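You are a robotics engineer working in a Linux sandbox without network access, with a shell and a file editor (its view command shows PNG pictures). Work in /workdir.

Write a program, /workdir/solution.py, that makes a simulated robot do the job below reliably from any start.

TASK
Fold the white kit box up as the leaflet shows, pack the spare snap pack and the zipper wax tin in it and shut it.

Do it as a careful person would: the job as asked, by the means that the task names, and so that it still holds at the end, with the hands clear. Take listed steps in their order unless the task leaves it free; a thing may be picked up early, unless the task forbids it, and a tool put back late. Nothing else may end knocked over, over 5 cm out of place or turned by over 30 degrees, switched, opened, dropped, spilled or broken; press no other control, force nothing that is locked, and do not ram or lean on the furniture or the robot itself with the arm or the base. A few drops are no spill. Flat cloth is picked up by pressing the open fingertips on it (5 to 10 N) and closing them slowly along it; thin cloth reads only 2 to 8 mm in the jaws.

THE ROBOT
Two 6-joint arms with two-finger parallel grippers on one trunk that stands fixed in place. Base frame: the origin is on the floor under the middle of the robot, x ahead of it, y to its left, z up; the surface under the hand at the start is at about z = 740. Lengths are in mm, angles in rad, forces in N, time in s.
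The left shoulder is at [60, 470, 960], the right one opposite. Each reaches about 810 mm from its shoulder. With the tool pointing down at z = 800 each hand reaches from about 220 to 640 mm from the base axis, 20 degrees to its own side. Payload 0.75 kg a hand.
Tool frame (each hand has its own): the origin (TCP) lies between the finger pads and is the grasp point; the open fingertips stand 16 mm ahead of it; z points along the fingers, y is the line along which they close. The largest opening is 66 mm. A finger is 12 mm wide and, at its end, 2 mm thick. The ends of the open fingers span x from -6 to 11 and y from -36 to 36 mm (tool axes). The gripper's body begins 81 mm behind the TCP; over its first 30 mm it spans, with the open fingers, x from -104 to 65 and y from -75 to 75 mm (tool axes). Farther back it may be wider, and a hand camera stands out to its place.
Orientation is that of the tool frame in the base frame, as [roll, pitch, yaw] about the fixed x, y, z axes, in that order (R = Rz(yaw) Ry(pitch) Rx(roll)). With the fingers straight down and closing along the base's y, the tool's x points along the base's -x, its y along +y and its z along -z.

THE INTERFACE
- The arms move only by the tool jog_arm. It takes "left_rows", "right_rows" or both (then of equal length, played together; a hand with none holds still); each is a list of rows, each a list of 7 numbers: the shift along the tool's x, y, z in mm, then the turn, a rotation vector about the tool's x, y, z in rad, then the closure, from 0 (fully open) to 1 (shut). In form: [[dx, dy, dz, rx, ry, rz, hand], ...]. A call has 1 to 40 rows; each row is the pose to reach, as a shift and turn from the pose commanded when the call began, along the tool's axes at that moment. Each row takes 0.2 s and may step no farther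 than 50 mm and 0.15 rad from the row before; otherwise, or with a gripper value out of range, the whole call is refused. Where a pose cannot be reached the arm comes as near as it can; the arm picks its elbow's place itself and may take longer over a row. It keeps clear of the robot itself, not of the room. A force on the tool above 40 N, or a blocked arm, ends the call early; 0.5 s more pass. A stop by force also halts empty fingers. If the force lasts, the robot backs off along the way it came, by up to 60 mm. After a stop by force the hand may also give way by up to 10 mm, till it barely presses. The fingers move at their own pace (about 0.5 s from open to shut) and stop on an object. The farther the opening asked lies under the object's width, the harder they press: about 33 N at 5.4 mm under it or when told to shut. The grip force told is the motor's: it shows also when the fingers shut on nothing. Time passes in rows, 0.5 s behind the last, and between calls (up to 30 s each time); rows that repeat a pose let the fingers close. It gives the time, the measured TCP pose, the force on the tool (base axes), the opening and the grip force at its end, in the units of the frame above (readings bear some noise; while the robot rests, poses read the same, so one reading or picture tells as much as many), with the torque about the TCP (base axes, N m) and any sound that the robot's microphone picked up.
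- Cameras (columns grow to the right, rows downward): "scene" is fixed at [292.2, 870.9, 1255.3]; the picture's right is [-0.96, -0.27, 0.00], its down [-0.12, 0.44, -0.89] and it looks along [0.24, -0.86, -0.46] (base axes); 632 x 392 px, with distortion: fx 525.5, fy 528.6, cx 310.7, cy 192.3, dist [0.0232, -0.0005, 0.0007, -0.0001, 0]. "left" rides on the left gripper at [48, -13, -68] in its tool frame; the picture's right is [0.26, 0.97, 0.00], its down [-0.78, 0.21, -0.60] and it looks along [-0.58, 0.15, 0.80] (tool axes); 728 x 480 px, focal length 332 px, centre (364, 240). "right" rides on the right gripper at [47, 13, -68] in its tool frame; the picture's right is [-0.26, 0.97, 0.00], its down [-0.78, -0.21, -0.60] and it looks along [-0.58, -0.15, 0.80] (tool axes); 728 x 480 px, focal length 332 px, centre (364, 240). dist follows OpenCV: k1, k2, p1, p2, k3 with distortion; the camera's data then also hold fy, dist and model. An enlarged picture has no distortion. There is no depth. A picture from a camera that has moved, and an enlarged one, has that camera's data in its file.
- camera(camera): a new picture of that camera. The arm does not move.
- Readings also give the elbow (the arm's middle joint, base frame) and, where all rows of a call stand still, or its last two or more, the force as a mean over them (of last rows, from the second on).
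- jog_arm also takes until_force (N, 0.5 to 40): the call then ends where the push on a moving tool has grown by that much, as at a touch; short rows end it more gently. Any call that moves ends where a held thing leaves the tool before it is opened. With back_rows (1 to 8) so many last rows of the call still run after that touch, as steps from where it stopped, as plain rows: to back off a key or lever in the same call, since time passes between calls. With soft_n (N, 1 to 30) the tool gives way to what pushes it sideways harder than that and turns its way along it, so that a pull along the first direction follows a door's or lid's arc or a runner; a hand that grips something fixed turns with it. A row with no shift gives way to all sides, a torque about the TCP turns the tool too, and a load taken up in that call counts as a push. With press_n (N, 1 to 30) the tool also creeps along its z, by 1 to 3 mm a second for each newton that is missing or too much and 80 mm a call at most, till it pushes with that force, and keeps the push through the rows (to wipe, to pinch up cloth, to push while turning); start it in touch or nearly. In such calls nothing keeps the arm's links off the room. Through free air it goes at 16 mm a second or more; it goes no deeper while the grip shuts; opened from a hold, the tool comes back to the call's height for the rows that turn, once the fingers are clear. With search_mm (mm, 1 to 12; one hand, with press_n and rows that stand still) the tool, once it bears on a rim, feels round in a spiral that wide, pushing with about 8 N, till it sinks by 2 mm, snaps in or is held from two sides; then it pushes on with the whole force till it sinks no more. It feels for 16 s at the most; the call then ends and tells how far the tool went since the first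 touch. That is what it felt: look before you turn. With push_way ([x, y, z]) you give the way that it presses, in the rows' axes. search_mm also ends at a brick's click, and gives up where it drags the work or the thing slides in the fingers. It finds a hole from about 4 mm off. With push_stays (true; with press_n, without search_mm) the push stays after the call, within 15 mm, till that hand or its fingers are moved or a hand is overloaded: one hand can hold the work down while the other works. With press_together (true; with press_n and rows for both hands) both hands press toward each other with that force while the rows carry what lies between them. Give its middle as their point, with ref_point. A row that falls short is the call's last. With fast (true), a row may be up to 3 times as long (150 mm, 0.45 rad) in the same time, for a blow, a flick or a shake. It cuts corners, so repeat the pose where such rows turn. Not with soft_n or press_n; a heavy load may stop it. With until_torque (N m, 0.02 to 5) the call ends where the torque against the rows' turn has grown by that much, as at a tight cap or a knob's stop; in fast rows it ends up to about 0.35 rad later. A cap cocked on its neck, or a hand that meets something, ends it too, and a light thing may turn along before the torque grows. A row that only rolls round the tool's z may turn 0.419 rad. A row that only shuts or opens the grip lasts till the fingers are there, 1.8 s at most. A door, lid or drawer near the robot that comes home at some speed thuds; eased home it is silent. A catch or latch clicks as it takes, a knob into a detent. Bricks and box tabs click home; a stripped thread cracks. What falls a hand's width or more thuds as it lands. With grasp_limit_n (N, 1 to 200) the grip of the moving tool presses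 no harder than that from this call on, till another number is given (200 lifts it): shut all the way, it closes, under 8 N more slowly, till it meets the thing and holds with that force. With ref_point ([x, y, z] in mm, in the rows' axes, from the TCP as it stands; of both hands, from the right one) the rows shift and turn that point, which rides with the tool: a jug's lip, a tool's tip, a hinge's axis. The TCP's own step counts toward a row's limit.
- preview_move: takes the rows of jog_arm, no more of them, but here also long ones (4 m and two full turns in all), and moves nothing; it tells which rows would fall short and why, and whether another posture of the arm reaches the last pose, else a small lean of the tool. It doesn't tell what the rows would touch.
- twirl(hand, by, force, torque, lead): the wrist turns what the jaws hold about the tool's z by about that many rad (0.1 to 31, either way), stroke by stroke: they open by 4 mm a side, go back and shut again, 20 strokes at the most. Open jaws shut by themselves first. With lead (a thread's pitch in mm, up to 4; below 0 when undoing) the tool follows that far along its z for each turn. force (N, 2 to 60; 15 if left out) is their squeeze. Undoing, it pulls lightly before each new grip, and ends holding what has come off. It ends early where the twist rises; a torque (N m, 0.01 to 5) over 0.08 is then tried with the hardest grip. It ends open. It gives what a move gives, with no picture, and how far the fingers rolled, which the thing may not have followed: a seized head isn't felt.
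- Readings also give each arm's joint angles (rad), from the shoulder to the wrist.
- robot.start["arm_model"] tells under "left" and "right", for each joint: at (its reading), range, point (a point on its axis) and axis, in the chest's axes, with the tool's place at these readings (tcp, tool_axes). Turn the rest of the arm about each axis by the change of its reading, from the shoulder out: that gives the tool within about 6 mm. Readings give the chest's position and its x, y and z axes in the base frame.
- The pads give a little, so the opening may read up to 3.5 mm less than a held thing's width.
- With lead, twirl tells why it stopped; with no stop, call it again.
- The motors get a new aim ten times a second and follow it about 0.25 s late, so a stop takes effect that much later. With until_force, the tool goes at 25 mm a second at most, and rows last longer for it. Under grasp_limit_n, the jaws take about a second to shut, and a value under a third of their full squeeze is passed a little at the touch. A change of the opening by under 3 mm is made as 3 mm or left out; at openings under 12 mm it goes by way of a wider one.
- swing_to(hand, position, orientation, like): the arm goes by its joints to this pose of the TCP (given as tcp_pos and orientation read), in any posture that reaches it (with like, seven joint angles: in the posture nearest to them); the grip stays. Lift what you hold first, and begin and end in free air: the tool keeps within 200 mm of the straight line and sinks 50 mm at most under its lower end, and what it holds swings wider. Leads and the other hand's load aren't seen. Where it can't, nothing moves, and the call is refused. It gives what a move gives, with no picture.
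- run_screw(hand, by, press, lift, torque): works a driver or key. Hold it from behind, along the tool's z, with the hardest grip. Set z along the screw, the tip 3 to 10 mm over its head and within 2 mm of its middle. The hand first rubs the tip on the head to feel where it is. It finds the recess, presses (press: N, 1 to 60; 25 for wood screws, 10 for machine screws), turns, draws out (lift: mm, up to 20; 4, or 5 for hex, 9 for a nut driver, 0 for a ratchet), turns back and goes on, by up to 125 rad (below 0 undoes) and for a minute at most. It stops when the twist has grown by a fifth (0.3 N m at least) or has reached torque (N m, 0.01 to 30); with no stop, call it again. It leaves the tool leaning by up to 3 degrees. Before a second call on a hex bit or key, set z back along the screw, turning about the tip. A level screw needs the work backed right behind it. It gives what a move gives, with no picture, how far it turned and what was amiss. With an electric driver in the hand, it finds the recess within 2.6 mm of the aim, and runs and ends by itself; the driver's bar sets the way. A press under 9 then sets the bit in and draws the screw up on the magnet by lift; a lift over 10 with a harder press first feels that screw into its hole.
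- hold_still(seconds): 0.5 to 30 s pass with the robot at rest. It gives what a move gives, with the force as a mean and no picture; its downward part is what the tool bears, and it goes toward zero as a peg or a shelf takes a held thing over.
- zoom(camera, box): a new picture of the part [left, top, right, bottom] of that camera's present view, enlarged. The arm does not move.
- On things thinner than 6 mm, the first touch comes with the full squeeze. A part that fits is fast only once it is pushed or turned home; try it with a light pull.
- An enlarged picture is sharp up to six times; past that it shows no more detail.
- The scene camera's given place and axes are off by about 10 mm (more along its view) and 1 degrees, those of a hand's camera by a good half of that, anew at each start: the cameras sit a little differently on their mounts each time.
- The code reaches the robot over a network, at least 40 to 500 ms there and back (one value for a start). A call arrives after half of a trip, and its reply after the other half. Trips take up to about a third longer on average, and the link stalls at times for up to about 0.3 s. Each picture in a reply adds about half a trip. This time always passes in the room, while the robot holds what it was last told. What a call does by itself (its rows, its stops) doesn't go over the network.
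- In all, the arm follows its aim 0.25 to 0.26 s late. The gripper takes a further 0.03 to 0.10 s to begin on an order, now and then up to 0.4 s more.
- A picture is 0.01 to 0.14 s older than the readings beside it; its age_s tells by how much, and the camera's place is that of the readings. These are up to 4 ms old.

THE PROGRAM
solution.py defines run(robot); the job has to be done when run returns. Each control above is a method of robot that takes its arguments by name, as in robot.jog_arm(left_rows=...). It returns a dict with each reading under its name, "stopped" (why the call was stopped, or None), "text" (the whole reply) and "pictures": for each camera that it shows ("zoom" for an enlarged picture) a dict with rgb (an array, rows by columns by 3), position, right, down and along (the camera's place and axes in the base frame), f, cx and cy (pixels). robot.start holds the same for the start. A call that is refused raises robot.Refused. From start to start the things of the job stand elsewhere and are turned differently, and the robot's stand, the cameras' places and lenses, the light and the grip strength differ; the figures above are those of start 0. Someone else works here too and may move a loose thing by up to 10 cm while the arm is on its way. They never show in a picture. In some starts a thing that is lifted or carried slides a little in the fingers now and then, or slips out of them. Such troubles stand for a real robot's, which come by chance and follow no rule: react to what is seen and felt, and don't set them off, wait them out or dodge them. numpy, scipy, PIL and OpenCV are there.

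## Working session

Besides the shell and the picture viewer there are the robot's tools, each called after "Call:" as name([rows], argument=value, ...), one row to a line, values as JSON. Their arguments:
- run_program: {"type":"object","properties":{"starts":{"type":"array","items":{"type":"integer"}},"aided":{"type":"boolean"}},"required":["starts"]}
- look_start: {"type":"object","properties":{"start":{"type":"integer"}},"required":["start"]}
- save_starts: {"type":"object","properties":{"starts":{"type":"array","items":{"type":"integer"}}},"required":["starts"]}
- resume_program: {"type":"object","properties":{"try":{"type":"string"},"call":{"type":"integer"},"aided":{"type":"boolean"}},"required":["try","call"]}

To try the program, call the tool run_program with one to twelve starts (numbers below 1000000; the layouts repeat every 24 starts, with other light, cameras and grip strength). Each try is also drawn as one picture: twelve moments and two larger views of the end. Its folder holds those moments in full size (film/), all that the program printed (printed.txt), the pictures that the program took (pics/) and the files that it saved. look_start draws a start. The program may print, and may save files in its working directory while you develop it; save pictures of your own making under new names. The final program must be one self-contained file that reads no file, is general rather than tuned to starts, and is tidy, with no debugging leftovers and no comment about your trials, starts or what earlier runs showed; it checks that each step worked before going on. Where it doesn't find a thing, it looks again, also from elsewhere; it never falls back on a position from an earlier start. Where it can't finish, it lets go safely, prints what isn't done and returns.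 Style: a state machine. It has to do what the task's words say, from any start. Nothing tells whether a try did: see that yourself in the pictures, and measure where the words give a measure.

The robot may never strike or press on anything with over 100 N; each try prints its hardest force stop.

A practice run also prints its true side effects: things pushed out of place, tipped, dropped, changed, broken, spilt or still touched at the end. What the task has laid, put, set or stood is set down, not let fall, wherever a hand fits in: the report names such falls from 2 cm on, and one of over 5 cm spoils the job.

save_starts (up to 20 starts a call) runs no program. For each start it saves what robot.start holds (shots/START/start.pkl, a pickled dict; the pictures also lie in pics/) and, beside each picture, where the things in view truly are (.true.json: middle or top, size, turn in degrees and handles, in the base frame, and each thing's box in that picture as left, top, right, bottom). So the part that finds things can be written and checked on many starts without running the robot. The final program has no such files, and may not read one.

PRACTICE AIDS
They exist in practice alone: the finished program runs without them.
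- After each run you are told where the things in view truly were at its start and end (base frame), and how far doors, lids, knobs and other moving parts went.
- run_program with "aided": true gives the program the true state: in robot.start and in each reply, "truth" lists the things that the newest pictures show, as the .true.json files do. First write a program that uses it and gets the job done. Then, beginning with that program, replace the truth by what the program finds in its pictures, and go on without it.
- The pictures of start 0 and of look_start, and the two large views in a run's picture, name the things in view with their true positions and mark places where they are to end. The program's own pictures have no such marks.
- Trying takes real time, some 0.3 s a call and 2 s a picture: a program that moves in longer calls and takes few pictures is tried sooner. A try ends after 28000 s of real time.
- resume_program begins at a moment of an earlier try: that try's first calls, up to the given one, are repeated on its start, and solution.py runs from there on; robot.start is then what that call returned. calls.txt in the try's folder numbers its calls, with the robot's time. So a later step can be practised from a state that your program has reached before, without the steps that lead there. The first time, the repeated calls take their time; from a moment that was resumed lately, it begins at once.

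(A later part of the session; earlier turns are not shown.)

```bash
cd /workdir; ls; ls src; wc -l src/*.py
```

```text
a1.py
a2.py
fit0.py
fit1.py
fit2.py
fit3.py
fits.pkl
geo0.py
geo1.py
mean.npy
mock.py
mont.py
pics
rooms.pkl
runs
scenes.pkl
shots
solution.py
src
start0
t1.py
t2.py
t3.py
t4.py
t5.py
t6.py
t7.py
t8.py
t9.py
top.py
__pycache__
base.py
calib.py
card.py
craft.py
dev.py
dev2.py
dev3.py
hand0.py
kin0.py
motion.py
ops.py
rig.py
room.py
sight.py
space.py
   63 src/base.py
   57 src/calib.py
  131 src/card.py
  173 src/craft.py
   86 src/dev.py
   27 src/dev2.py
   40 src/dev3.py
   42 src/hand0.py
   32 src/kin0.py
  214 src/motion.py
   18 src/ops.py
  265 src/rig.py
   41 src/room.py
  205 src/sight.py
  111 src/space.py
 1505 total
```

```bash
cd /workdir; cat src/craft.py
```

```text
from rig import *
# ---8<---
# ---------------------------------------------------------------- folding

WALL = 55.0


def ramp(x, *pairs):
    return float(np.interp(x, *zip(*pairs)))


class Crease:
    """A level crease. Points are given from a place on it: so far out from it, and so high above it."""

    def __init__(self, box, name, along=0.0):
        parent, point, axis, _ = PANELS[name]
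        T = box.frames()[parent]
        self.axis = T[:3, :2] @ axis
        self.out = np.cross(Z, self.axis)
        self.along = T[:3, :2] @ np.abs(axis)
        self.centre = apply(T, lift(point)) + along * self.along

    def at(self, out, height, along=0.0):
        return self.centre + out * self.out + height * Z + along * self.along

    def around(self, radius, angle, behind=2.5, along=0.0):
        """A point behind the panel when that stands at the angle."""
        cosine, sine = math.cos(angle * RAD), math.sin(angle * RAD)
        return self.at(radius * cosine + behind * sine, radius * sine - behind * cosine, along)

    def facing(self, pitch, swing, flip):
        """The tool's axes with the fingers' faces along the crease, pointing down across it and by swing along it."""
        return pointing(heading_of(-self.out), pitch, flip) @ rot(Y * swing * RAD)

    def hand(self):
        """The hand on whose side the panel lies."""
        return "left" if self.out[1] > 0 else "right"


class Folder(Rig):
    """Folds the creases of the box, one hand holding it down while the other works."""

    def station(self, depth, turn, across=0.0):
        """The box with its middle so deep on the table, turned against the edge, and so far to the left."""
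        inward = self.room.inward
        left = np.array([-inward[1], inward[0]])
        ahead = (self.room.edge + depth) * inward
        middle = ahead + left * (across - ahead[1] / left[1])
        return Box.at(*middle, heading_of(inward) + turn, self.box.angles)

    def choose(self, hand, ways, walls, room=4):
        """The first of the ways that the hand can go without touching the walls."""
        for way in ways:
            if self.allowed(hand, way + [self.above(hand, way[0]), self.above(hand, way[-1])]):
                if all(clearance(hand, step, walls) > room for step in way):
                    return way
        raise Stuck(f"the {hand} hand finds no room")

    def hold(self, hand, spots, way, boxes):
        """Presses the box down with a hand, out of the way of the other one and of the panels as they move."""
        worker = OTHER[hand]
        taken = Sweep(worker, [self.above(worker, way[0])] + way + [self.above(worker, way[-1])],
                      *(standing(box) for box in [self.box] + boxes))
        self.press(**{hand: self.holder(hand, [self.box.point(u, v, 2 * HALF_CARD) for u, v in spots], taken)})

    def let_go(self, hand):
        """Lifts the working hand and then the holding one, and takes both out of view."""
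        self.rise(hand)
        self.release(OTHER[hand])
        self.park(*HANDS)

    def shovels(self, crease, length, angles, middle):
        """Ways to get a finger under a panel where it overhangs the table, and to turn it through the angles."""
        slope = self.room.inward @ crease.along[:2]
        for swing, pitch, overhang, flip in itertools.product((0, 10, -10, 20, -20, 30, -30), (46, 54), (22, 18), (90, -90)):
            along = -(self.room.depth(crease.at(length - 6, 0)) + overhang) / slope
            points = [crease.at(length + out, height, along) for out, height in ((10, 14), (10, -6), (1, -6), (-7, -3))]
            points += [crease.around(length - 12, angle, ramp(angle, (10, 4), (40, 2.5)), ramp(angle, (25, along), (70, middle)))
                       for angle in angles]
            yield [blade(crease.facing(pitch, swing, flip), point, crease.out) for point in points]

    def pushes(self, crease, length, angles, alongs, pitches=(65, 75, 85, 95)):
        """Ways for a steep finger to take up a panel that is off the table already, and turn it through the angles."""
        points = [crease.at(length + 9, 22), crease.at(length + 7, 4)]
        for angle in angles:
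            rim = crease.around(length, angle) - 14 * Z
            share = ramp(angle, (60, 0), (90, 1))
            points.append((1 - share) * rim + share * crease.around(length - 13, angle))
        for swing, along, pitch, flip in itertools.product((0, 12, -12, 24, -24), alongs, pitches, (90, -90)):
            yield [blade(crease.facing(pitch, swing, flip), point + along * crease.along, crease.out) for point in points]

    def turn_up(self, name, hand, ways, top, seconds, spots):
        """Folds a crease by one of the ways, and keeps it there for a while so that it sets."""
        way = self.choose(hand, ways, standing(self.box, carried_by(name)))
        self.hold(OTHER[hand], spots, way, [self.box.bent({name: angle}) for angle in np.linspace(0, top, 7)])
        self.approach(**{hand: way[0]})
        if not (self.move(30, **{hand: way[1:5]}) and self.move(60, **{hand: way[5:]})):
            raise Stuck("a finger was stopped")
        self.wait(seconds)
        rest = (0.5 + 0.095 * (1 - math.exp(-seconds / 3.5))) * (top - 8)
        back = Crease(self.box, name).out * 25
        self.move(80, True, **{hand: way[:-1 - max(2, round((top - rest + 15) / 7)):-1]})
        self.move(80, True, **{hand: [self[hand].step.shifted(back + 10 * Z)]})
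        self.box = self.box.bent({name: rest})
        self.let_go(hand)

    def floor_spots(self, away):
        """Places on the floor for the holding finger, those farthest along a direction on the card first."""
        spots = [(u, v) for u in (-45, -22, 0, 22, 45) for v in (-35, -12, 12, 35)]
        return sorted(spots, key=lambda spot: abs(np.dot(spot, away) - 25) + 0.2 * math.hypot(*spot))

    def raise_side(self, s, top):
        side = ("side", s)
        crease = Crease(self.box, side)
        angles = np.linspace(10, top, round(top / 7))
        self.turn_up(side, crease.hand(), self.shovels(crease, WALL, angles, -25), top, 6 if top > 90 else 0.5, self.floor_spots((-s, 0)))

    def finish_side(self, s, hand):
        side = ("side", s)
        ways = self.pushes(Crease(self.box, side), WALL, np.linspace(45, 136, 14), (45, 25) if hand == "left" else (-45, -25))
        self.turn_up(side, hand, ways, 136, 6, self.floor_spots((-s * 0.5, -1 if hand == "left" else 1)))

    def ear_sweeps(self, s, w):
        """Ways to sweep an ear round with one finger, the other staying outside the wall, and to pinch the two."""
        stages = [(-31, -31, 36), (-28, 10, 36), (-26, 28, 22), (-24, 30, 0), (-22, 22, -20), (-16, 14, -28)]
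        for tilt, lean, flip in itertools.product((0, 10, -10, 20, -20), (0, 8, -8), (90, -90)):
            R = self.box.T[:3, :3] @ rot(X * tilt * RAD) @ rot(Y * lean * RAD) @ pointing(0, 90, flip)
            yield [Step(holding(R, [2.5, 0, -17], self.box.point(s * (86.5 - (outer + inner) / 2), w * (63.2 + beyond), 54)),
                        inner - outer) for outer, inner, beyond in stages]

    def fold_ear(self, s, w):
        ear, hand = ("ear", s, w), "left" if self.box.T[1, 1] * w > 0 else "right"
        way = self.choose(hand, self.ear_sweeps(s, w), standing(self.box, [("side", s), ear]))
        self.hold(OTHER[hand], self.floor_spots((-s * 0.5, -w)), way, [self.box.bent({ear: 90})])
        self.approach(**{hand: way[0]})
        self.move(50, **{hand: way[1:]})
        self.ear_probe(hand, ear)
        self.move(60, **{hand: [Step(way[-1].T, 12.0)]})
        self.ear_probe(hand, ear)
        self.grip(hand, 0, grasp_limit_n=8)
        self.ear_probe(hand, ear)
        self.wait(1)
        self.grip(hand, 40, grasp_limit_n=200)
        self.box = self.box.bent({ear: 90})
        self.let_go(hand)

    # -- moving the box by a wall

    def carry(self, goal, walls):
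        """Pinches one of the walls, given as place and normal on the card, and drags the box to the goal."""
        path = self.slide_path(goal)
        options = []
        for (k, (spot, normal, names)), hand, tilt, flip in itertools.product(
                enumerate(walls), HANDS, (0, 15, -15, 30, -30), (90, -90)):
            grasp = holding(rot(lift(normal) * tilt * RAD) @ pointing(heading_of(normal), 90, flip), [2.5, 0, TIP], lift(spot, 27))
            way = [Step(box.T @ grasp, 44.0) for box in path]
            spare = min(self[hand].spare(step.T) for step in way)
            turns = np.abs(np.diff([joints(hand, step.T) for step in way], axis=0)).max()
            if turns < 0.5 and self.allowed(hand, way + [self.above(hand, way[0]), self.above(hand, way[-1])]):
                if clearance(hand, way[0], standing(self.box, names)) > 4:
                    options.append((min(spare, 0.3) - abs(tilt) / 150 - k / 50, hand, way))
        if not options:
            raise Stuck("no hand can take the box there")
        _, hand, way = max(options, key=lambda option: option[0])
        self.approach(**{hand: way[0]})
        self.grip(hand, 0)
        self.move(90, **{hand: [Step(step.shifted(3 * Z).T, 0.0) for step in way] + [Step(way[-1].T, 0.0)]})
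        self.grip(hand, 44)
        self.box = path[-1]
        self.park(hand)

    def side_grasps(self, *sides):
        return [((s * 88, v), (1, 0), [("side", s)]) for v in (25, 0) for s in sides]
```

```bash
cd /workdir; cat src/base.py src/motion.py src/card.py
```

```text
import copy
import math
import numpy as np
import cv2
from scipy.spatial.transform import Rotation

X, Y, Z = np.eye(3)
RAD = math.pi / 180


def unit(v):
    v = np.asarray(v, float)
    return v / np.linalg.norm(v)


def rot(vector):
    return cv2.Rodrigues(np.asarray(vector, float))[0]


def rotvec(matrix):
    axis = np.array([matrix[2, 1] - matrix[1, 2], matrix[0, 2] - matrix[2, 0], matrix[1, 0] - matrix[0, 1]]) / 2
    sine, cosine = np.linalg.norm(axis), (np.trace(matrix) - 1) / 2
    if cosine < -0.99:
        return Rotation.from_matrix(matrix).as_rotvec()
    return axis * (math.atan2(sine, cosine) / sine) if sine > 1e-12 else axis


def pose(R=None, p=(0, 0, 0)):
    T = np.eye(4)
    if R is not None:
        T[:3, :3] = R
    T[:3, 3] = p
    return T


def inv(T):
    return pose(T[:3, :3].T, -T[:3, :3].T @ T[:3, 3])


def apply(T, points):
    return np.asarray(points, float) @ T[:3, :3].T + T[:3, 3]


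def turn_about(point, vector):
    R = rot(vector)
    return pose(R, np.asarray(point, float) - R @ np.asarray(point, float))


def blend(A, B, t):
    return pose(A[:3, :3] @ rot(t * rotvec(A[:3, :3].T @ B[:3, :3])), (1 - t) * A[:3, 3] + t * B[:3, 3])


def axes(z, x=None, y=None):
    z = unit(z)
    if x is not None:
        x = unit(np.asarray(x, float) - z * (z @ x))
        return np.column_stack([x, np.cross(z, x), z])
    y = unit(np.asarray(y, float) - z * (z @ y))
    return np.column_stack([np.cross(y, z), y, z])


def wrap(a):
    return (a + math.pi) % (2 * math.pi) - math.pi
from base import *
# ---8<---
# ---------------------------------------------------------------- arms

HANDS = ("left", "right")
OTHER = {"left": "right", "right": "left"}
SHOULDER = {"left": np.array([60.0, 470, 960]), "right": np.array([60.0, -470, 960])}
UPPER_ARM, FOREARM, WRIST, ELBOW_OFFSET = 305.9, 300.0, 199.8, 0.1965
JOINT_LOW = np.array([-3.05, -1.7, 0.035, -3.05, -1.833, -3.05])
JOINT_HIGH = np.array([3.05, 1.222, 3.107, 3.05, 2.199, 3.05])
STIFFNESS = np.array([43, 265, 227, 10, 37, 10]) * 1000.0
TIP = 16.0
OPEN = 66.0


def joints(hand, T):
    """Joint angles that put the tool at T (elbow up), stretched out where T is too far."""
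    R = T[:3, :3]
    w = T[:3, 3] - WRIST * R[:, 2] - SHOULDER[hand]
    azimuth, radius = math.atan2(w[1], w[0]), math.hypot(w[0], w[1])
    d = min(max(math.hypot(radius, w[2]), 50), UPPER_ARM + FOREARM - 1e-6)
    bend = math.acos((d * d - UPPER_ARM ** 2 - FOREARM ** 2) / (2 * UPPER_ARM * FOREARM))
    lean = math.atan2(radius, w[2]) - math.atan2(FOREARM * math.sin(bend), UPPER_ARM + FOREARM * math.cos(bend))
    M = (rot(Z * azimuth) @ rot(Y * (lean + bend))).T @ R
    return np.array([azimuth, lean - ELBOW_OFFSET, bend + ELBOW_OFFSET, math.atan2(M[1, 2], M[0, 2]),
                     math.acos(min(max(M[2, 2], -1), 1)), math.atan2(M[2, 1], -M[2, 0])])


def chain(hand, q):
    """The axis of each joint, a point on it, and the tool's pose."""
    links = (0 * Z, rot(Y * ELBOW_OFFSET) @ Z * UPPER_ARM, FOREARM * Z, 0 * Z, 0 * Z, WRIST * Z)
    R, p, directions, points = np.eye(3), SHOULDER[hand], [], []
    for angle, axis, link in zip(q, (Z, Y, Y, Z, Y, Z), links):
        directions.append(R @ axis)
        points.append(p)
        R = R @ rot(axis * angle)
        p = p + R @ link
    return np.array(directions), np.array(points), pose(R, p)


def forward(hand, q):
    return chain(hand, q)[2]


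def tip_of(T):
    return apply(T, TIP * Z)


def trailing(hand, T):
    """How far each joint trails its command by friction, when turning forward and when turning back."""
    radius = np.linalg.norm((T[:3, 3] - SHOULDER[hand])[:2])
    return (np.array([-3.5, 2, -2.5, -5, -4.5, -5]) / 1000,
            np.array([3.2, 6.7 + 0.072 * radius, 15.3, 5, 5, 5]) / 1000)


class Step:
    """A pose for the tool, with the opening of its fingers and the force that their tips are to push with."""

    def __init__(self, T, gap=None, push=(0, 0, 0)):
        self.T, self.gap, self.push = T, gap, np.array(push, float)

    def toward(self, other, t):
        return Step(blend(self.T, other.T, t), (1 - t) * self.gap + t * other.gap, (1 - t) * self.push + t * other.push)

    def shifted(self, shift):
        return Step(pose(p=shift) @ self.T, self.gap)


class Arm:
    """Keeps track of one arm's command and leads it by the offsets, friction and softness of its joints."""

    def __init__(self, hand, reading):
        self.hand = hand
        self.offset = np.zeros(6)
        self.read(reading)
        self.aim = Step(self.told, self.gap)
        self.push = np.zeros(3)

    def read(self, reading):
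        R = Rotation.from_euler("xyz", reading[self.hand + "_orientation"]).as_matrix()
        self.told = pose(R, reading[self.hand + "_tcp_pos"])
        self.q = joints(self.hand, self.told)
        self.gap = reading[self.hand + "_finger_gap"]
        self.force = np.array(reading[self.hand + "_ft_force"], float)

    @property
    def now(self):
        return forward(self.hand, self.q + self.offset)

    @property
    def tip(self):
        return tip_of(self.now)

    @property
    def step(self):
        return Step(self.now, self.aim.gap, self.push)

    def spare(self, T):
        """How far (rad) the arm is at T from its nearest limit or dead point; negative if T is out of reach."""
        q = joints(self.hand, T)
        told = q - self.offset
        return min((told - JOINT_LOW).min(), (JOINT_HIGH - told).min(), min(q[4], told[4]) - 0.2,
                   min(q[2], told[2]) - ELBOW_OFFSET - 0.2)

    def loaded(self, step):
        """The joint readings that the motors have to aim at for a step, friction aside."""
        q = joints(self.hand, step.T)
        if step.push.any():
            directions, points, _ = chain(self.hand, q)
            q = q + np.cross(directions, tip_of(step.T) - points) @ step.push / STIFFNESS
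        return q - self.offset

    def lead(self, steps):
        """Commands that make the tool pass through the steps."""
        last = self.loaded(self.step)
        lag = wrap(last - joints(self.hand, self.aim.T))
        self.way = np.zeros(6)
        commands = []
        for step in steps:
            q = self.loaded(step)
            change = wrap(q - last)
            moved = np.abs(change) > 0.0015
            self.way[moved] = np.sign(change[moved])
            last = np.where(moved, q, last)
            ahead, back = trailing(self.hand, step.T)
            lag = np.where(self.way > 0, ahead, np.where(self.way < 0, back, lag))
            commands.append(Step(forward(self.hand, q - lag), step.gap))
        self.push = steps[-1].push
        return commands

    def relearn(self):
        """After a move through free air, the reading tells where the command must lie."""
        ahead, back = trailing(self.hand, self.told)
        lag = np.clip(wrap(self.q - joints(self.hand, self.aim.T)), ahead, back)
        lag = np.where(self.way > 0, ahead, np.where(self.way < 0, back, lag))
        self.aim = Step(forward(self.hand, self.q - lag), self.aim.gap)


def between(paths, mm, rad):
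    """Fills in equally long lists of steps so that no hand goes farther than mm or rad at a time."""
    filled = {hand: [] for hand in paths}
    for i in range(1, len(next(iter(paths.values())))):
        count = 1
        for path in paths.values():
            a, b = path[i - 1], path[i]
            D = inv(a.T) @ b.T
            count = max(count, math.ceil(np.linalg.norm(D[:3, 3]) / mm), math.ceil(np.linalg.norm(b.push - a.push) / 4),
                        math.ceil(np.linalg.norm(rotvec(D[:3, :3])) / rad))
        for hand, path in paths.items():
            filled[hand] += [path[i - 1].toward(path[i], (k + 1) / count) for k in range(count)]
    return filled


class Arms:
    def __init__(self, robot):
        self.robot = robot
        self.arm = {hand: Arm(hand, robot.start) for hand in HANDS}
        self.take(robot.start)

    def __getitem__(self, hand):
        return self.arm[hand]

    def take(self, reply):
        self.reply = reply
        for hand, arm in self.arm.items():
            if hand + "_tcp_pos" in reply:
                arm.read(reply)
        return reply

    def send(self, commands, **options):
        """Plays commands; returns False if the robot stopped early."""
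        commands = between({hand: [self[hand].aim] + path for hand, path in commands.items()}, 48, 0.145)
        for first in range(0, len(next(iter(commands.values()))), 40):
            rows = {}
            for hand, path in commands.items():
                rows[hand + "_rows"] = []
                for step in path[first:first + 40]:
                    D = inv(self[hand].aim.T) @ step.T
                    row = [*D[:3, 3], *rotvec(D[:3, :3]), np.clip(1 - step.gap / OPEN, 0, 1)]
                    rows[hand + "_rows"].append([float(value) for value in row])
                self[hand].aim = step
            self.take(self.robot.jog_arm(**rows, **options))
            if self.reply["stopped"]:
                for hand in commands:
                    self[hand].aim, self[hand].push = Step(self[hand].told, self[hand].aim.gap), np.zeros(3)
                return False
        return True

    def move(self, speed, free=False, **paths):
        """Moves the tools through their lists of steps, at speed in mm/s; free says that they end touching nothing."""
        paths = {hand: [self[hand].step] + path for hand, path in paths.items()}
        wanted = between(paths, speed * 0.2, min(0.12, 0.02 + speed * 0.001))
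        done = self.send({hand: self[hand].lead(path) for hand, path in wanted.items()})
        if done and free:
            for hand in paths:
                self[hand].relearn()
        return done

    def place(self, speed, within=1.5, **paths):
        """A move through free air that is corrected until the fingertips are read at their goal."""
        done = self.move(speed, True, **paths)
        for _ in range(2):
            paths = {hand: path[-1:] for hand, path in paths.items()
                     if np.linalg.norm(self[hand].tip - tip_of(path[-1].T)) > within}
            if not done or not paths:
                break
            done = self.move(speed, True, **paths)
        return done

    def grip(self, hand, gap, **options):
        return self.send({hand: [Step(self[hand].aim.T, gap)]}, **options)

    def wait(self, seconds):
        self.take(self.robot.hold_still(seconds=seconds))
from base import *
# ---8<---
# ---------------------------------------------------------------- the box

TABLE = 740.0
HALF_CARD = 1.4
SLOTS = [[(a, -62.3), (a, -57.6), (b, -57.6), (b, -62.3)] for a, b in ((29.5, 65.7), (-65.7, -29.5))]


def mirrored(half):
    """Closes an outline given for u >= 0, from the front to the back."""
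    return list(half) + [(-u, v) for u, v in reversed(half)]


def blank_panels():
    """The flat blank as name: (parent, point on the crease, axis of the fold, outline).

    u runs across the blank, v from the front wall toward the lid, both from the middle of the floor.
    """
    panels = {
        "floor": (None, None, None, mirrored([(86.5, -66.65), (86.5, 66.65)])),
        "front": ("floor", (0, -66.65), (-1, 0), mirrored([(87.8, -121.65), (87.8, -66.65)])),
        "top": ("front", (0, -121.65), (-1, 0), mirrored([(83.6, -128.35), (83.6, -121.65)])),
        "inner": ("top", (0, -128.35), (-1, 0), mirrored([(80.3, -180.3), (83.6, -128.35)])),
        "back": ("floor", (0, 66.65), (1, 0), mirrored([(85.1, 66.65), (85.1, 121.65)])),
        "lid": ("back", (0, 121.65), (1, 0), mirrored([(82.6, 121.65), (82.6, 244.9)])),
        "flap": ("lid", (0, 244.9), (1, 0), mirrored([(77, 244.9), (65.7, 290.7)])),
    }
    ear = [(89.4, 63.2), (139.7, 63.2), (139.7, 102), (129.8, 122), (89.4, 122)]
    wing = [(82 + 47.3 * k / 5, 126.5 + 52.5 * (k / 5) ** 2) for k in range(6)] + [(129.2, 219.2), (82, 237.4)]
    for s in (-1, 1):
        def side(points, w=1):
            return [(s * u, w * v) for u, v in points][::s * w]
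        panels["side", s] = ("floor", (s * 86.5, 0), (0, -s),
                             side([(86.5, -63.2), (141.5, -63.2), (141.5, 63.2), (86.5, 63.2)]))
        for w in (-1, 1):
            panels["ear", s, w] = (("side", s), (s * 114, w * 63.2), (w, 0), side(ear, w))
        panels["wing", s] = ("lid", (s * 82, 0), (0, -s), side(wing))
        panels["tab", s] = ("inner", None, None, side([(31.8, -183.1), (63.2, -183.1), (65, -180.3), (30, -180.3)]))
    return panels


PANELS = blank_panels()
CREASES = [name for name, panel in PANELS.items() if panel[1]]


def lift(points, w=0.0):
    points = np.asarray(points, float)
    return np.concatenate([points, np.full(points.shape[:-1] + (1,), w)], -1)


def sides_of(outline):
    """The corners of a convex outline, the length and direction of its sides and their outward normals."""
    corners = np.array(outline, float)
    along = np.roll(corners, -1, 0) - corners
    length = np.linalg.norm(along, axis=1)
    along /= length[:, None]
    return corners, length, along, np.column_stack([along[:, 1], -along[:, 0]])


SIDES = {name: sides_of(panel[3]) for name, panel in PANELS.items()}


def within(name, points, margin=0.0):
    corners, _, _, normal = SIDES[name]
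    return (points[..., :2] @ normal.T - (corners * normal).sum(1)).max(-1) < margin


def carried_by(crease):
    return [crease] + [n for name, panel in PANELS.items() if panel[0] == crease for n in carried_by(name)]


class Box:
    """Where the box lies (its floor's middle, on the table) and how far each crease is folded, in degrees."""

    def __init__(self, T, angles=None):
        self.T = T
        self.angles = dict.fromkeys(CREASES, 0.0) | (angles or {})

    @staticmethod
    def at(x, y, yaw, angles=None):
        return Box(pose(rot(Z * yaw * RAD), [x, y, TABLE]), angles)

    @property
    def yaw(self):
        return math.atan2(self.T[1, 0], self.T[0, 0]) / RAD

    def bent(self, angles):
        return Box(self.T, self.angles | angles)

    def level(self):
        return Box.at(*self.T[:2, 3], self.yaw, self.angles)

    def point(self, u, v, height=0.0):
        return apply(self.T, [u, v, height])

    def frames(self):
        """For each panel, the transform from the flat blank's coordinates to the room."""
        frames = {None: self.T @ pose(p=Z * HALF_CARD)}
        for name, (parent, point, axis, _) in PANELS.items():
            frames[name] = frames[parent]
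            if point and self.angles[name]:
                frames[name] = frames[parent] @ turn_about(lift(point), lift(axis) * self.angles[name] * RAD)
        del frames[None]
        return frames

    def corners(self):
        return np.vstack([apply(T, lift(SIDES[name][0])) for name, T in self.frames().items()])

    def flat_spots(self):
        """Places for a fingertip on the panels that lie on the table, where it bears on little else."""
        spots = {"floor": [(55, -35), (60, 45)], "front": [(65, -95)], "inner": [(60, -150)], "back": [(62, 95)],
                 "lid": [(62, 145), (62, 222)], "flap": [(48, 266)]}
        spots = {name: [(s * u, v) for u, v in places for s in (-1, 1)] for name, places in spots.items()}
        for s in (-1, 1):
            spots |= {("side", s): [(s * 114, 0)], ("ear", s, -1): [(s * 112, -92)], ("ear", s, 1): [(s * 112, 92)],
                      ("wing", s): [(s * 104, 195)]}
        frames = self.frames()
        return [spot for name, places in spots.items() for spot in places
                if frames[name][2, 2] > 0.998 and apply(frames[name], lift(spot))[2] < TABLE + 5]


def first_hit(frames, eye, points):
    """For rays from the eye through the points, the index of the first panel that each meets, or -1."""
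    nearest, index = np.full(len(points), np.inf), np.full(len(points), -1)
    for k, (name, T) in enumerate(frames.items()):
        origin, way = apply(inv(T), eye), (points - eye) @ T[:3, :3]
        far = (math.copysign(HALF_CARD, origin[2]) - origin[2]) / np.where(way[:, 2] == 0, 1e-9, way[:, 2])
        hit = (far > 0) & (far < nearest) & within(name, origin + far[:, None] * way, 0.1)
        nearest[hit], index[hit] = far[hit], k
    return index
```

```bash
cd /workdir; cat src/rig.py src/space.py
```

```text
from room import *
# ---8<---
# ---------------------------------------------------------------- moving and looking

HOLD, SLIDE = 13.0, 10.0
PARKED = {hand: Step(holding(pointing(-e * 45, 80, 0), TIP * Z, [330, e * 220, 980]), OPEN) for hand, e in zip(HANDS, (1, -1))}


class Stuck(Exception):
    """A step cannot be done, or did not work."""


class Rig(Arms):
    """The two arms and the cameras, with what is known of the table and the box."""

    obstacles = np.empty((0, 3))

    # -- looking

    def picture(self, camera):
        picture = self.take(self.robot.camera(camera=camera))["pictures"][camera]
        view = View(picture, camera, self[camera].q if camera in HANDS else None)
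        view.eye = self.calibration.eye(view)
        return view

    def close_up(self, points, margin=25):
        """An enlarged picture of the points from the scene camera."""
        self.scene.eye = self.calibration.eye(self.scene)
        pixels = self.scene.project(points)
        low, high = pixels.min(0) - margin, pixels.max(0) + margin
        frame = np.r_[low, high].clip(0, np.tile(self.scene.size, 2))
        view = View(self.take(self.robot.zoom(camera="scene", box=[int(c) for c in frame]))["pictures"]["zoom"], "scene")
        view.eye = self.calibration.eye(view)
        return view

    def viewpoints(self, hand, count):
        """Poses that show the flat blank to a hand's camera from very different postures of the arm."""
        poses, other = [], Sweep(OTHER[hand], [self[OTHER[hand]].step])
        for far in (220, 300, 380, 460):
            for u, v, turn, pitch, roll in itertools.product(
                    (-40, 40), (-50, 50, 130), (-60, -30, 0, 30, 60), (55, 70, 85), (0, 60, -60, 110, -110)):
                target = self.box.point(u, v)
                R = pointing(heading_of(target - SHOULDER[hand]) + turn, pitch, roll)
                step = Step(holding(R, apply(MOUNT[hand], far * Z), target), OPEN)
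                if (R @ MOUNT[hand][:3, 2])[2] < -0.6 and tip_of(step.T)[2] > TABLE + 95 and self[hand].spare(step.T) > 0.12:
                    if self.roomy(hand, step, 45) and other.leaves(step) > 50:
                        poses.append((joints(hand, step.T), step))
            if far >= 300 and len(poses) > 40:
                break
        chosen = [min(poses, key=lambda p: np.linalg.norm(p[0] - self[hand].q))]
        while len(chosen) < count:
            chosen.append(max(poses, key=lambda p: min(np.linalg.norm((p[0] - c[0]) * [3, 2, 2, 1, 1, 0.5]) for c in chosen)))
        return [step for _, step in min(itertools.permutations(chosen), key=lambda order: np.abs(np.diff(
            [self[hand].q, *(q for q, _ in order), self[hand].q], axis=0)).max(1).sum())]

    def fit_blank(self, view, box, mm):
        doubt = spread(view.eye[:3, 3] - box.T[:3, 3], 10, 0.04) + np.diag([15, 15, 0.1, 0.001, 0.001, 0.05]) ** 2
        return Fit(view, box, doubt, mm=mm)

    def calibrate(self):
        self.scene = View(self.robot.start["pictures"]["scene"], "scene")
        self.calibration = calibration = Calibration(self.scene)
        guess = search_box(self.scene, Box(pose(p=TABLE * Z)))[0]
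        calibration.fits = [self.fit_blank(self.scene, guess, 25)]
        self.box = calibration.solve(guess)
        self.scene.eye = calibration.eye(self.scene)
        self.room = Room(self.scene, self.box)
        self.park(*HANDS)
        calibration.fits = [self.fit_blank(self.close_up(self.box.corners()), self.box, 10)]
        for hand in HANDS:
            views = []
            for step in self.viewpoints(hand, 4):
                self.travel(**{hand: step})
                views.append(self.picture(hand))
                fit = self.fit_blank(views[-1], self.box, 50)
                if fit.share > 0.7 and fit.count > 90:
                    calibration.fits.append(fit)
                    self.box = calibration.solve(self.box)
            calibration.fingers[hand] = fit_fingers(views, self[hand].gap)[:2]
            self.park(hand)
        self.box = calibration.solve(self.box)
        for hand in HANDS:
            self[hand].offset = calibration.offsets(hand)[0]
        self.scene.eye = calibration.eye(self.scene)
        self.room = Room(self.scene, self.box)

    # -- moving through free air

    def roomy(self, hand, step, margin=8):
        """Whether the hand keeps off the table, the robot's stand and what stands behind the box."""
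        points = apply(step.T, hand_shape(hand, 6 * round(step.gap / 6))[0][:88])
        if points[32:, 2].min() < TABLE + margin or ((points[:, 0] < STAND[0]) & (points[:, 2] < STAND[1])).any():
            return False
        if points[:, 2].min() < TABLE - 2:
            tips, roots = points[:32].reshape(2, 4, 4, 3).swapaxes(0, 1)[:2]
            fingers = np.linspace(tips, roots, 25)
            if self.room.depth(fingers[fingers[..., 2] < TABLE + 1]).max() > -6:
                return False
        return self.room.depth(points).max() < self.room.back - margin and clearance(hand, step, self.obstacles) > margin

    def allowed(self, hand, steps):
        return all(self[hand].spare(step.T) > 0 and self.roomy(hand, step) for step in steps)

    def above(self, hand, step):
        """The same pose, high enough to pass over the box."""
        height = max(self.box.corners()[:, 2].max(), TABLE + 25) + 25
        return step.shifted(Z * max(0, height - hand_points(hand, step)[:, 2].min()))

    def route(self, hand, start, goal, straight):
        """A way over the box that turns the wrist evenly in its joints; straight keeps the fingertips on a line."""
        a, b = joints(hand, start.T), joints(hand, goal.T)
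        steps = []
        for t in np.linspace(0, 1, math.ceil(np.abs(b - a).max() / 0.1) + 2)[1:-1]:
            step = Step(forward(hand, a + (b - a) * t), goal.gap)
            steps.append(self.above(hand, step.shifted(straight * (tip_of(blend(start.T, goal.T, t)) - tip_of(step.T)))))
        return steps + [goal]

    def best_route(self, hand, goal, others):
        """The way to the goal that leaves the most room to the other arm at its given steps, and that room."""
        start, taken = self[hand].step, Sweep(OTHER[hand], others)

        def room(way):
            turns = np.abs(np.diff([joints(hand, step.T) for step in [start] + way], axis=0)).max()
            return min(25, *map(taken.leaves, way)) - 50 * (turns > 0.3 or not self.allowed(hand, way[:-1]))
        best = (-np.inf, None)
        for straight in (1, 0.5, 0, None):
            way = (self.route(hand, start, goal, straight) if straight is not None else
                   self.route(hand, start, PARKED[hand], 0) + self.route(hand, PARKED[hand], goal, 0))
            best = max(best, (room(way), way), key=lambda option: option[0])
            if best[0] >= 25:
                break
        return best

    def travel(self, **goals):
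        """Takes the hands to the goals, together if they have the room, else one after the other."""
        plans = {}
        for first in goals:
            second = OTHER[first]
            room, way = self.best_route(first, goals[first], [self[second].step])
            if second not in goals:
                plans[room] = [{first: way}]
                continue
            more, last = self.best_route(second, goals[second], [self[first].step] + way)
            if min(room, more) > 15:
                plans = {room: [{first: way, second: last}]}
                break
            more, last = self.best_route(second, goals[second], [goals[first]])
            plans[min(room, more)] = [{first: way}, {second: last}]
        for ways in plans[max(plans)]:
            count = max(map(len, ways.values()))
            if not self.move(230, True, **{hand: way + way[-1:] * (count - len(way)) for hand, way in ways.items()}):
                raise Stuck("an arm was stopped on its way")

    def rise(self, *hands):
        self.move(120, True, **{hand: [self.above(hand, self[hand].step.shifted(Z))] for hand in hands})

    def park(self, *hands):
        self.rise(*hands)
        self.travel(**{hand: PARKED[hand] for hand in hands})

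    def approach(self, **goals):
        """Goes over the box to the goals and down to them."""
        self.rise(*goals)
        self.travel(**{hand: self.above(hand, goal) for hand, goal in goals.items()})
        if not self.place(100, **{hand: [goal] for hand, goal in goals.items()}):
            raise Stuck("a hand met something on its way down")

    # -- pressing on the card

    def press(self, force=HOLD, **steps):
        self.approach(**{hand: step.shifted(10 * Z) for hand, step in steps.items()})
        self.move(30, **{hand: [step, Step(step.T, step.gap, -force * Z)] for hand, step in steps.items()})

    def release(self, *hands):
        self.move(40, **{hand: [self[hand].step.shifted(0 * Z), self[hand].step.shifted(10 * Z)] for hand in hands})

    def holder(self, hand, spots, taken):
        """The best way for a hand to press on one of the spots, which are given best first."""
        options = []
        for (k, spot), turn, pitch, roll in itertools.product(
                enumerate(spots), (0, -30, 30, -60, 60), (85, 75, 66, 58, 50), (0, 90, -90, 180)):
            options.append((k * 3 + (85 - pitch) / 4 + abs(turn) / 30, spot, turn, pitch, roll))
        best = (-np.inf, None)
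        for _, spot, turn, pitch, roll in sorted(options, key=lambda option: option[0]):
            if self.room.depth(spot) < 15:
                continue
            step = fingertip(pointing(heading_of(spot - SHOULDER[hand]) + turn, pitch, roll), spot)
            if self.allowed(hand, [step, step.shifted(90 * Z)]):
                room = taken.leaves(step)
                if room > best[0]:
                    best = (room, step)
                if room > 12:
                    break
        if best[0] < 3:
            raise Stuck("no room for the holding hand")
        return best[1]

    # -- sliding the box over the table

    def kept_on_table(self, box):
        """The box, shifted so that it keeps off the back of the table and does not tip over its edge."""
        corners = box.corners()
        shift = min(0, self.room.back - 8 - self.room.depth(corners).max())
        shift = max(shift, 35 - self.room.depth(box.point(0, 45)),
                    (STAND[0] - 3 - corners[corners[:, 2] > TABLE + 30, 0].min(initial=1e3)) / self.room.inward[0])
        return Box(pose(p=lift(self.room.inward) * shift) @ box.T, box.angles)

    def slide_path(self, goal):
        pivot = pose(p=45 * Y)
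        a, b = self.box.T @ pivot, goal.T @ pivot
        count = math.ceil(max(np.linalg.norm(a[:3, 3] - b[:3, 3]) / 25, np.linalg.norm(offset(a, b)[3:]) / 0.15))
        path = [self.box]
        for t in np.linspace(0, 1, count + 1)[1:]:
            T = pose(blend(a, b, t)[:3, :3], blend(a, b, min(1, 1.6 * t))[:3, 3])
            path.append(self.kept_on_table(Box(T @ inv(pivot), self.box.angles)))
        return path

    def sliders(self, path):
        """Ways for both hands to keep a fingertip on the card while it follows the path; None if there are none."""
        probes = [path[k] for k in sorted({round(t) for t in np.linspace(0, len(path) - 1, 4)})]
        walls = [standing(box) for box in probes]
        spots = self.box.flat_spots()

        def steps(hand, boxes, spot, pitch, roll):
            points = [box.point(*spot, 2 * HALF_CARD) for box in boxes]
            return [fingertip(pointing(heading_of(p - SHOULDER[hand]), pitch, roll), p) for p in points]

        def options(hand):
            for spot in spots:
                if min(self.room.depth(box.point(*spot)) for box in probes) < 15:
                    continue
                for roll in (0, 90, -90, 180):
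                    for pitch in (82, 72, 62, 52):
                        way = steps(hand, probes, spot, pitch, roll)
                        if self.allowed(hand, way) and all(clearance(hand, *pair) > 6 for pair in zip(way, walls)):
                            yield way, (spot, pitch, roll)
                            break

        def worth(pair):
            (_, (a, pitch_a, _)), (_, (b, pitch_b, _)) = pair
            return min(math.dist(a, b), 320) + min(pitch_a, pitch_b)
        for (left, one), (right, two) in sorted(itertools.product(*map(options, HANDS)), key=worth, reverse=True):
            if math.dist(one[0], two[0]) > (170 if len(path) > 3 else 90) and all(
                    Sweep("left", [a]).leaves(b) > 18 for a, b in zip(left[::-1], right[::-1])):
                return {"left": steps("left", path, *one), "right": steps("right", path, *two)}
        return None

    def slide(self, goal):
        """One stroke toward the goal, with a fingertip of each hand on the card."""
        path = self.slide_path(goal)
        while not (ways := self.sliders(path)):
            if len(path) <= 2:
                raise Stuck("the hands cannot reach the box together")
            path = path[:max(2, len(path) * 2 // 3)]
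        self.press(SLIDE, **{hand: way[0] for hand, way in ways.items()})
        self.move(60, **{hand: [Step(step.T, 0.0, -SLIDE * Z) for step in way[1:]] for hand, way in ways.items()})
        self.release(*HANDS)
        self.box = path[-1]
        self.park(*HANDS)

    def look(self, loose=None, mm=20):
        view = self.close_up(self.box.corners())
        fit = Fit(view, self.box, np.diag([mm, mm, 0.3, 0.002, 0.002, mm / 200]) ** 2, loose, mm)
        self.box = fit.box.level()
        return fit
from calib import *
from scipy.spatial import ConvexHull
import functools, itertools
# ---8<---
# ---------------------------------------------------------------- the hands' shape and the room they need

STAND = (188.0, 842.0)


def block(*spans):
    return np.array(list(itertools.product(*spans)), float)


def thinned(points, cell):
    return points[np.unique(np.round(points / cell), axis=0, return_index=True)[1]]


@functools.cache
def hand_shape(hand, gap):
    """A hand as convex parts, in its tool frame: points on their surface, their planes, and each part's first plane."""
    finger = np.vstack([block(x, y, [TIP - depth]) for depth, x, y in (
        (0, (-3, 8), (0, 2)), (62, (-26, 30), (4.5, 26)), (72, (-26, 30), (5, 27.5)), (97, (-18, 22), (6, 27.5)))])
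    eye = MOUNT[hand][1, 3]
    parts = [(finger + Y * gap / 2) * [1, s, 1] for s in (-1, 1)] + [
        block((-20, 22), (-75, 75), (-103, -75)), block((-35, 35), (-45, 45), (-104, -96)),
        block((40, 66), (eye - 13, eye + 13), (-90, -63)), block((-38, 25), (-28, 28), (-230, -104)),
        np.vstack([block((-108, -60), (-22, 22), (-135, -90)), block((-60, -20), (-12, 12), (-150, -125))])]
    points, planes = [], []
    for part in parts:
        hull = ConvexHull(part)
        planes.append(np.unique(hull.equations.round(4), axis=0))
        for a, b, c in part[hull.simplices]:
            n = int(max(map(np.linalg.norm, (b - a, c - a, c - b))) / 8) + 1
            points += [a + (b - a) * i / n + (c - a) * j / n for i in range(n + 1) for j in range(n + 1 - i)]
    return np.vstack(parts + [thinned(np.array(points), 10)]), np.vstack(planes), np.cumsum([0] + list(map(len, planes)))[:-1]


def hand_points(hand, step):
    return apply(step.T, hand_shape(hand, 6 * round(step.gap / 6))[0])


def clearance(hand, step, points):
    """About how far the points are from the hand, up to 60 mm."""
    _, planes, firsts = hand_shape(hand, 6 * round(step.gap / 6))
    points = apply(inv(step.T), points)
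    points = points[(np.abs(points - [-20, 0, -105]) < [150, 135, 185]).all(1)]
    if not len(points):
        return 60.0
    return min(60.0, np.maximum.reduceat(points @ planes[:, :3].T + planes[:, 3], firsts, axis=1).min())


def arm_line(hand, step):
    """Points on the middle line of the forearm and the wrist."""
    _, points, T = chain(hand, joints(hand, step.T))
    return np.vstack([np.linspace(points[2], points[4], 10), np.linspace(points[4], apply(T, -110 * Z), 4)])


class Sweep:
    """The room that an arm passes through, and other points for the other arm to keep away from."""

    def __init__(self, hand, steps, *others):
        self.hand = OTHER[hand]
        steps = steps[:1] + between({hand: steps}, 20, 0.2)[hand]
        self.points = np.vstack([thinned(np.vstack([hand_points(hand, step) for step in steps]), 9), *others])
        self.line = thinned(np.vstack([arm_line(hand, step) for step in steps]), 15)

    def leaves(self, step):
        """The room that is left to the other arm at a step."""
        apart = np.linalg.norm(arm_line(self.hand, step)[:, None] - self.line, axis=-1).min()
        return min(apart - 100, clearance(self.hand, step, self.points))


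def panel_points(name):
    corners, lengths, along, _ = SIDES[name]
    rim = [corner + t * d for corner, length, t in zip(corners, lengths, along) for d in np.arange(0, length, 5)]
    face = grid(*(np.arange(low + 5, high, 10) for low, high in zip(corners.min(0), corners.max(0))), 0).reshape(-1, 3)
    return np.vstack([lift(rim), face[within(name, face)]])


PANEL_POINTS = {name: panel_points(name) for name in PANELS}


def standing(box, without=()):
    """Points on the parts of the box that rise from the table."""
    points = np.vstack([apply(T, PANEL_POINTS[name]) for name, T in box.frames().items() if name not in without])
    return points[points[:, 2] > TABLE + 8]


def pointing(heading, pitch, roll):
    """The tool's axes when it points along the heading, pitch degrees downward; at roll 0 its camera is underneath."""
    return rot(Z * heading * RAD) @ rot(Y * (90 + pitch) * RAD) @ rot(Z * roll * RAD)


def holding(R, local, point):
    """The pose with axes R that brings a point of the tool to a point in the room."""
    return pose(R, np.asarray(point, float) - R @ np.asarray(local, float))


def fingertip(R, point):
    """The shut fingers, resting with their lowest corner at the point's height."""
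    low = (block((-3, 8), (-2, 2), [0]) @ R.T)
    return Step(holding(R, TIP * Z + R.T @ low[low[:, 2] < low[:, 2].min() + 0.6].mean(0), point), 0.0)


def blade(R, point, behind, gap=OPEN):
    """The open hand with the tip of one finger at the point: the one that lies toward behind."""
    return Step(holding(R, [2.5, math.copysign(gap / 2 + 1, R[:, 1] @ behind), TIP], point), gap)


def heading_of(vector):
    return math.atan2(vector[1], vector[0]) / RAD
```

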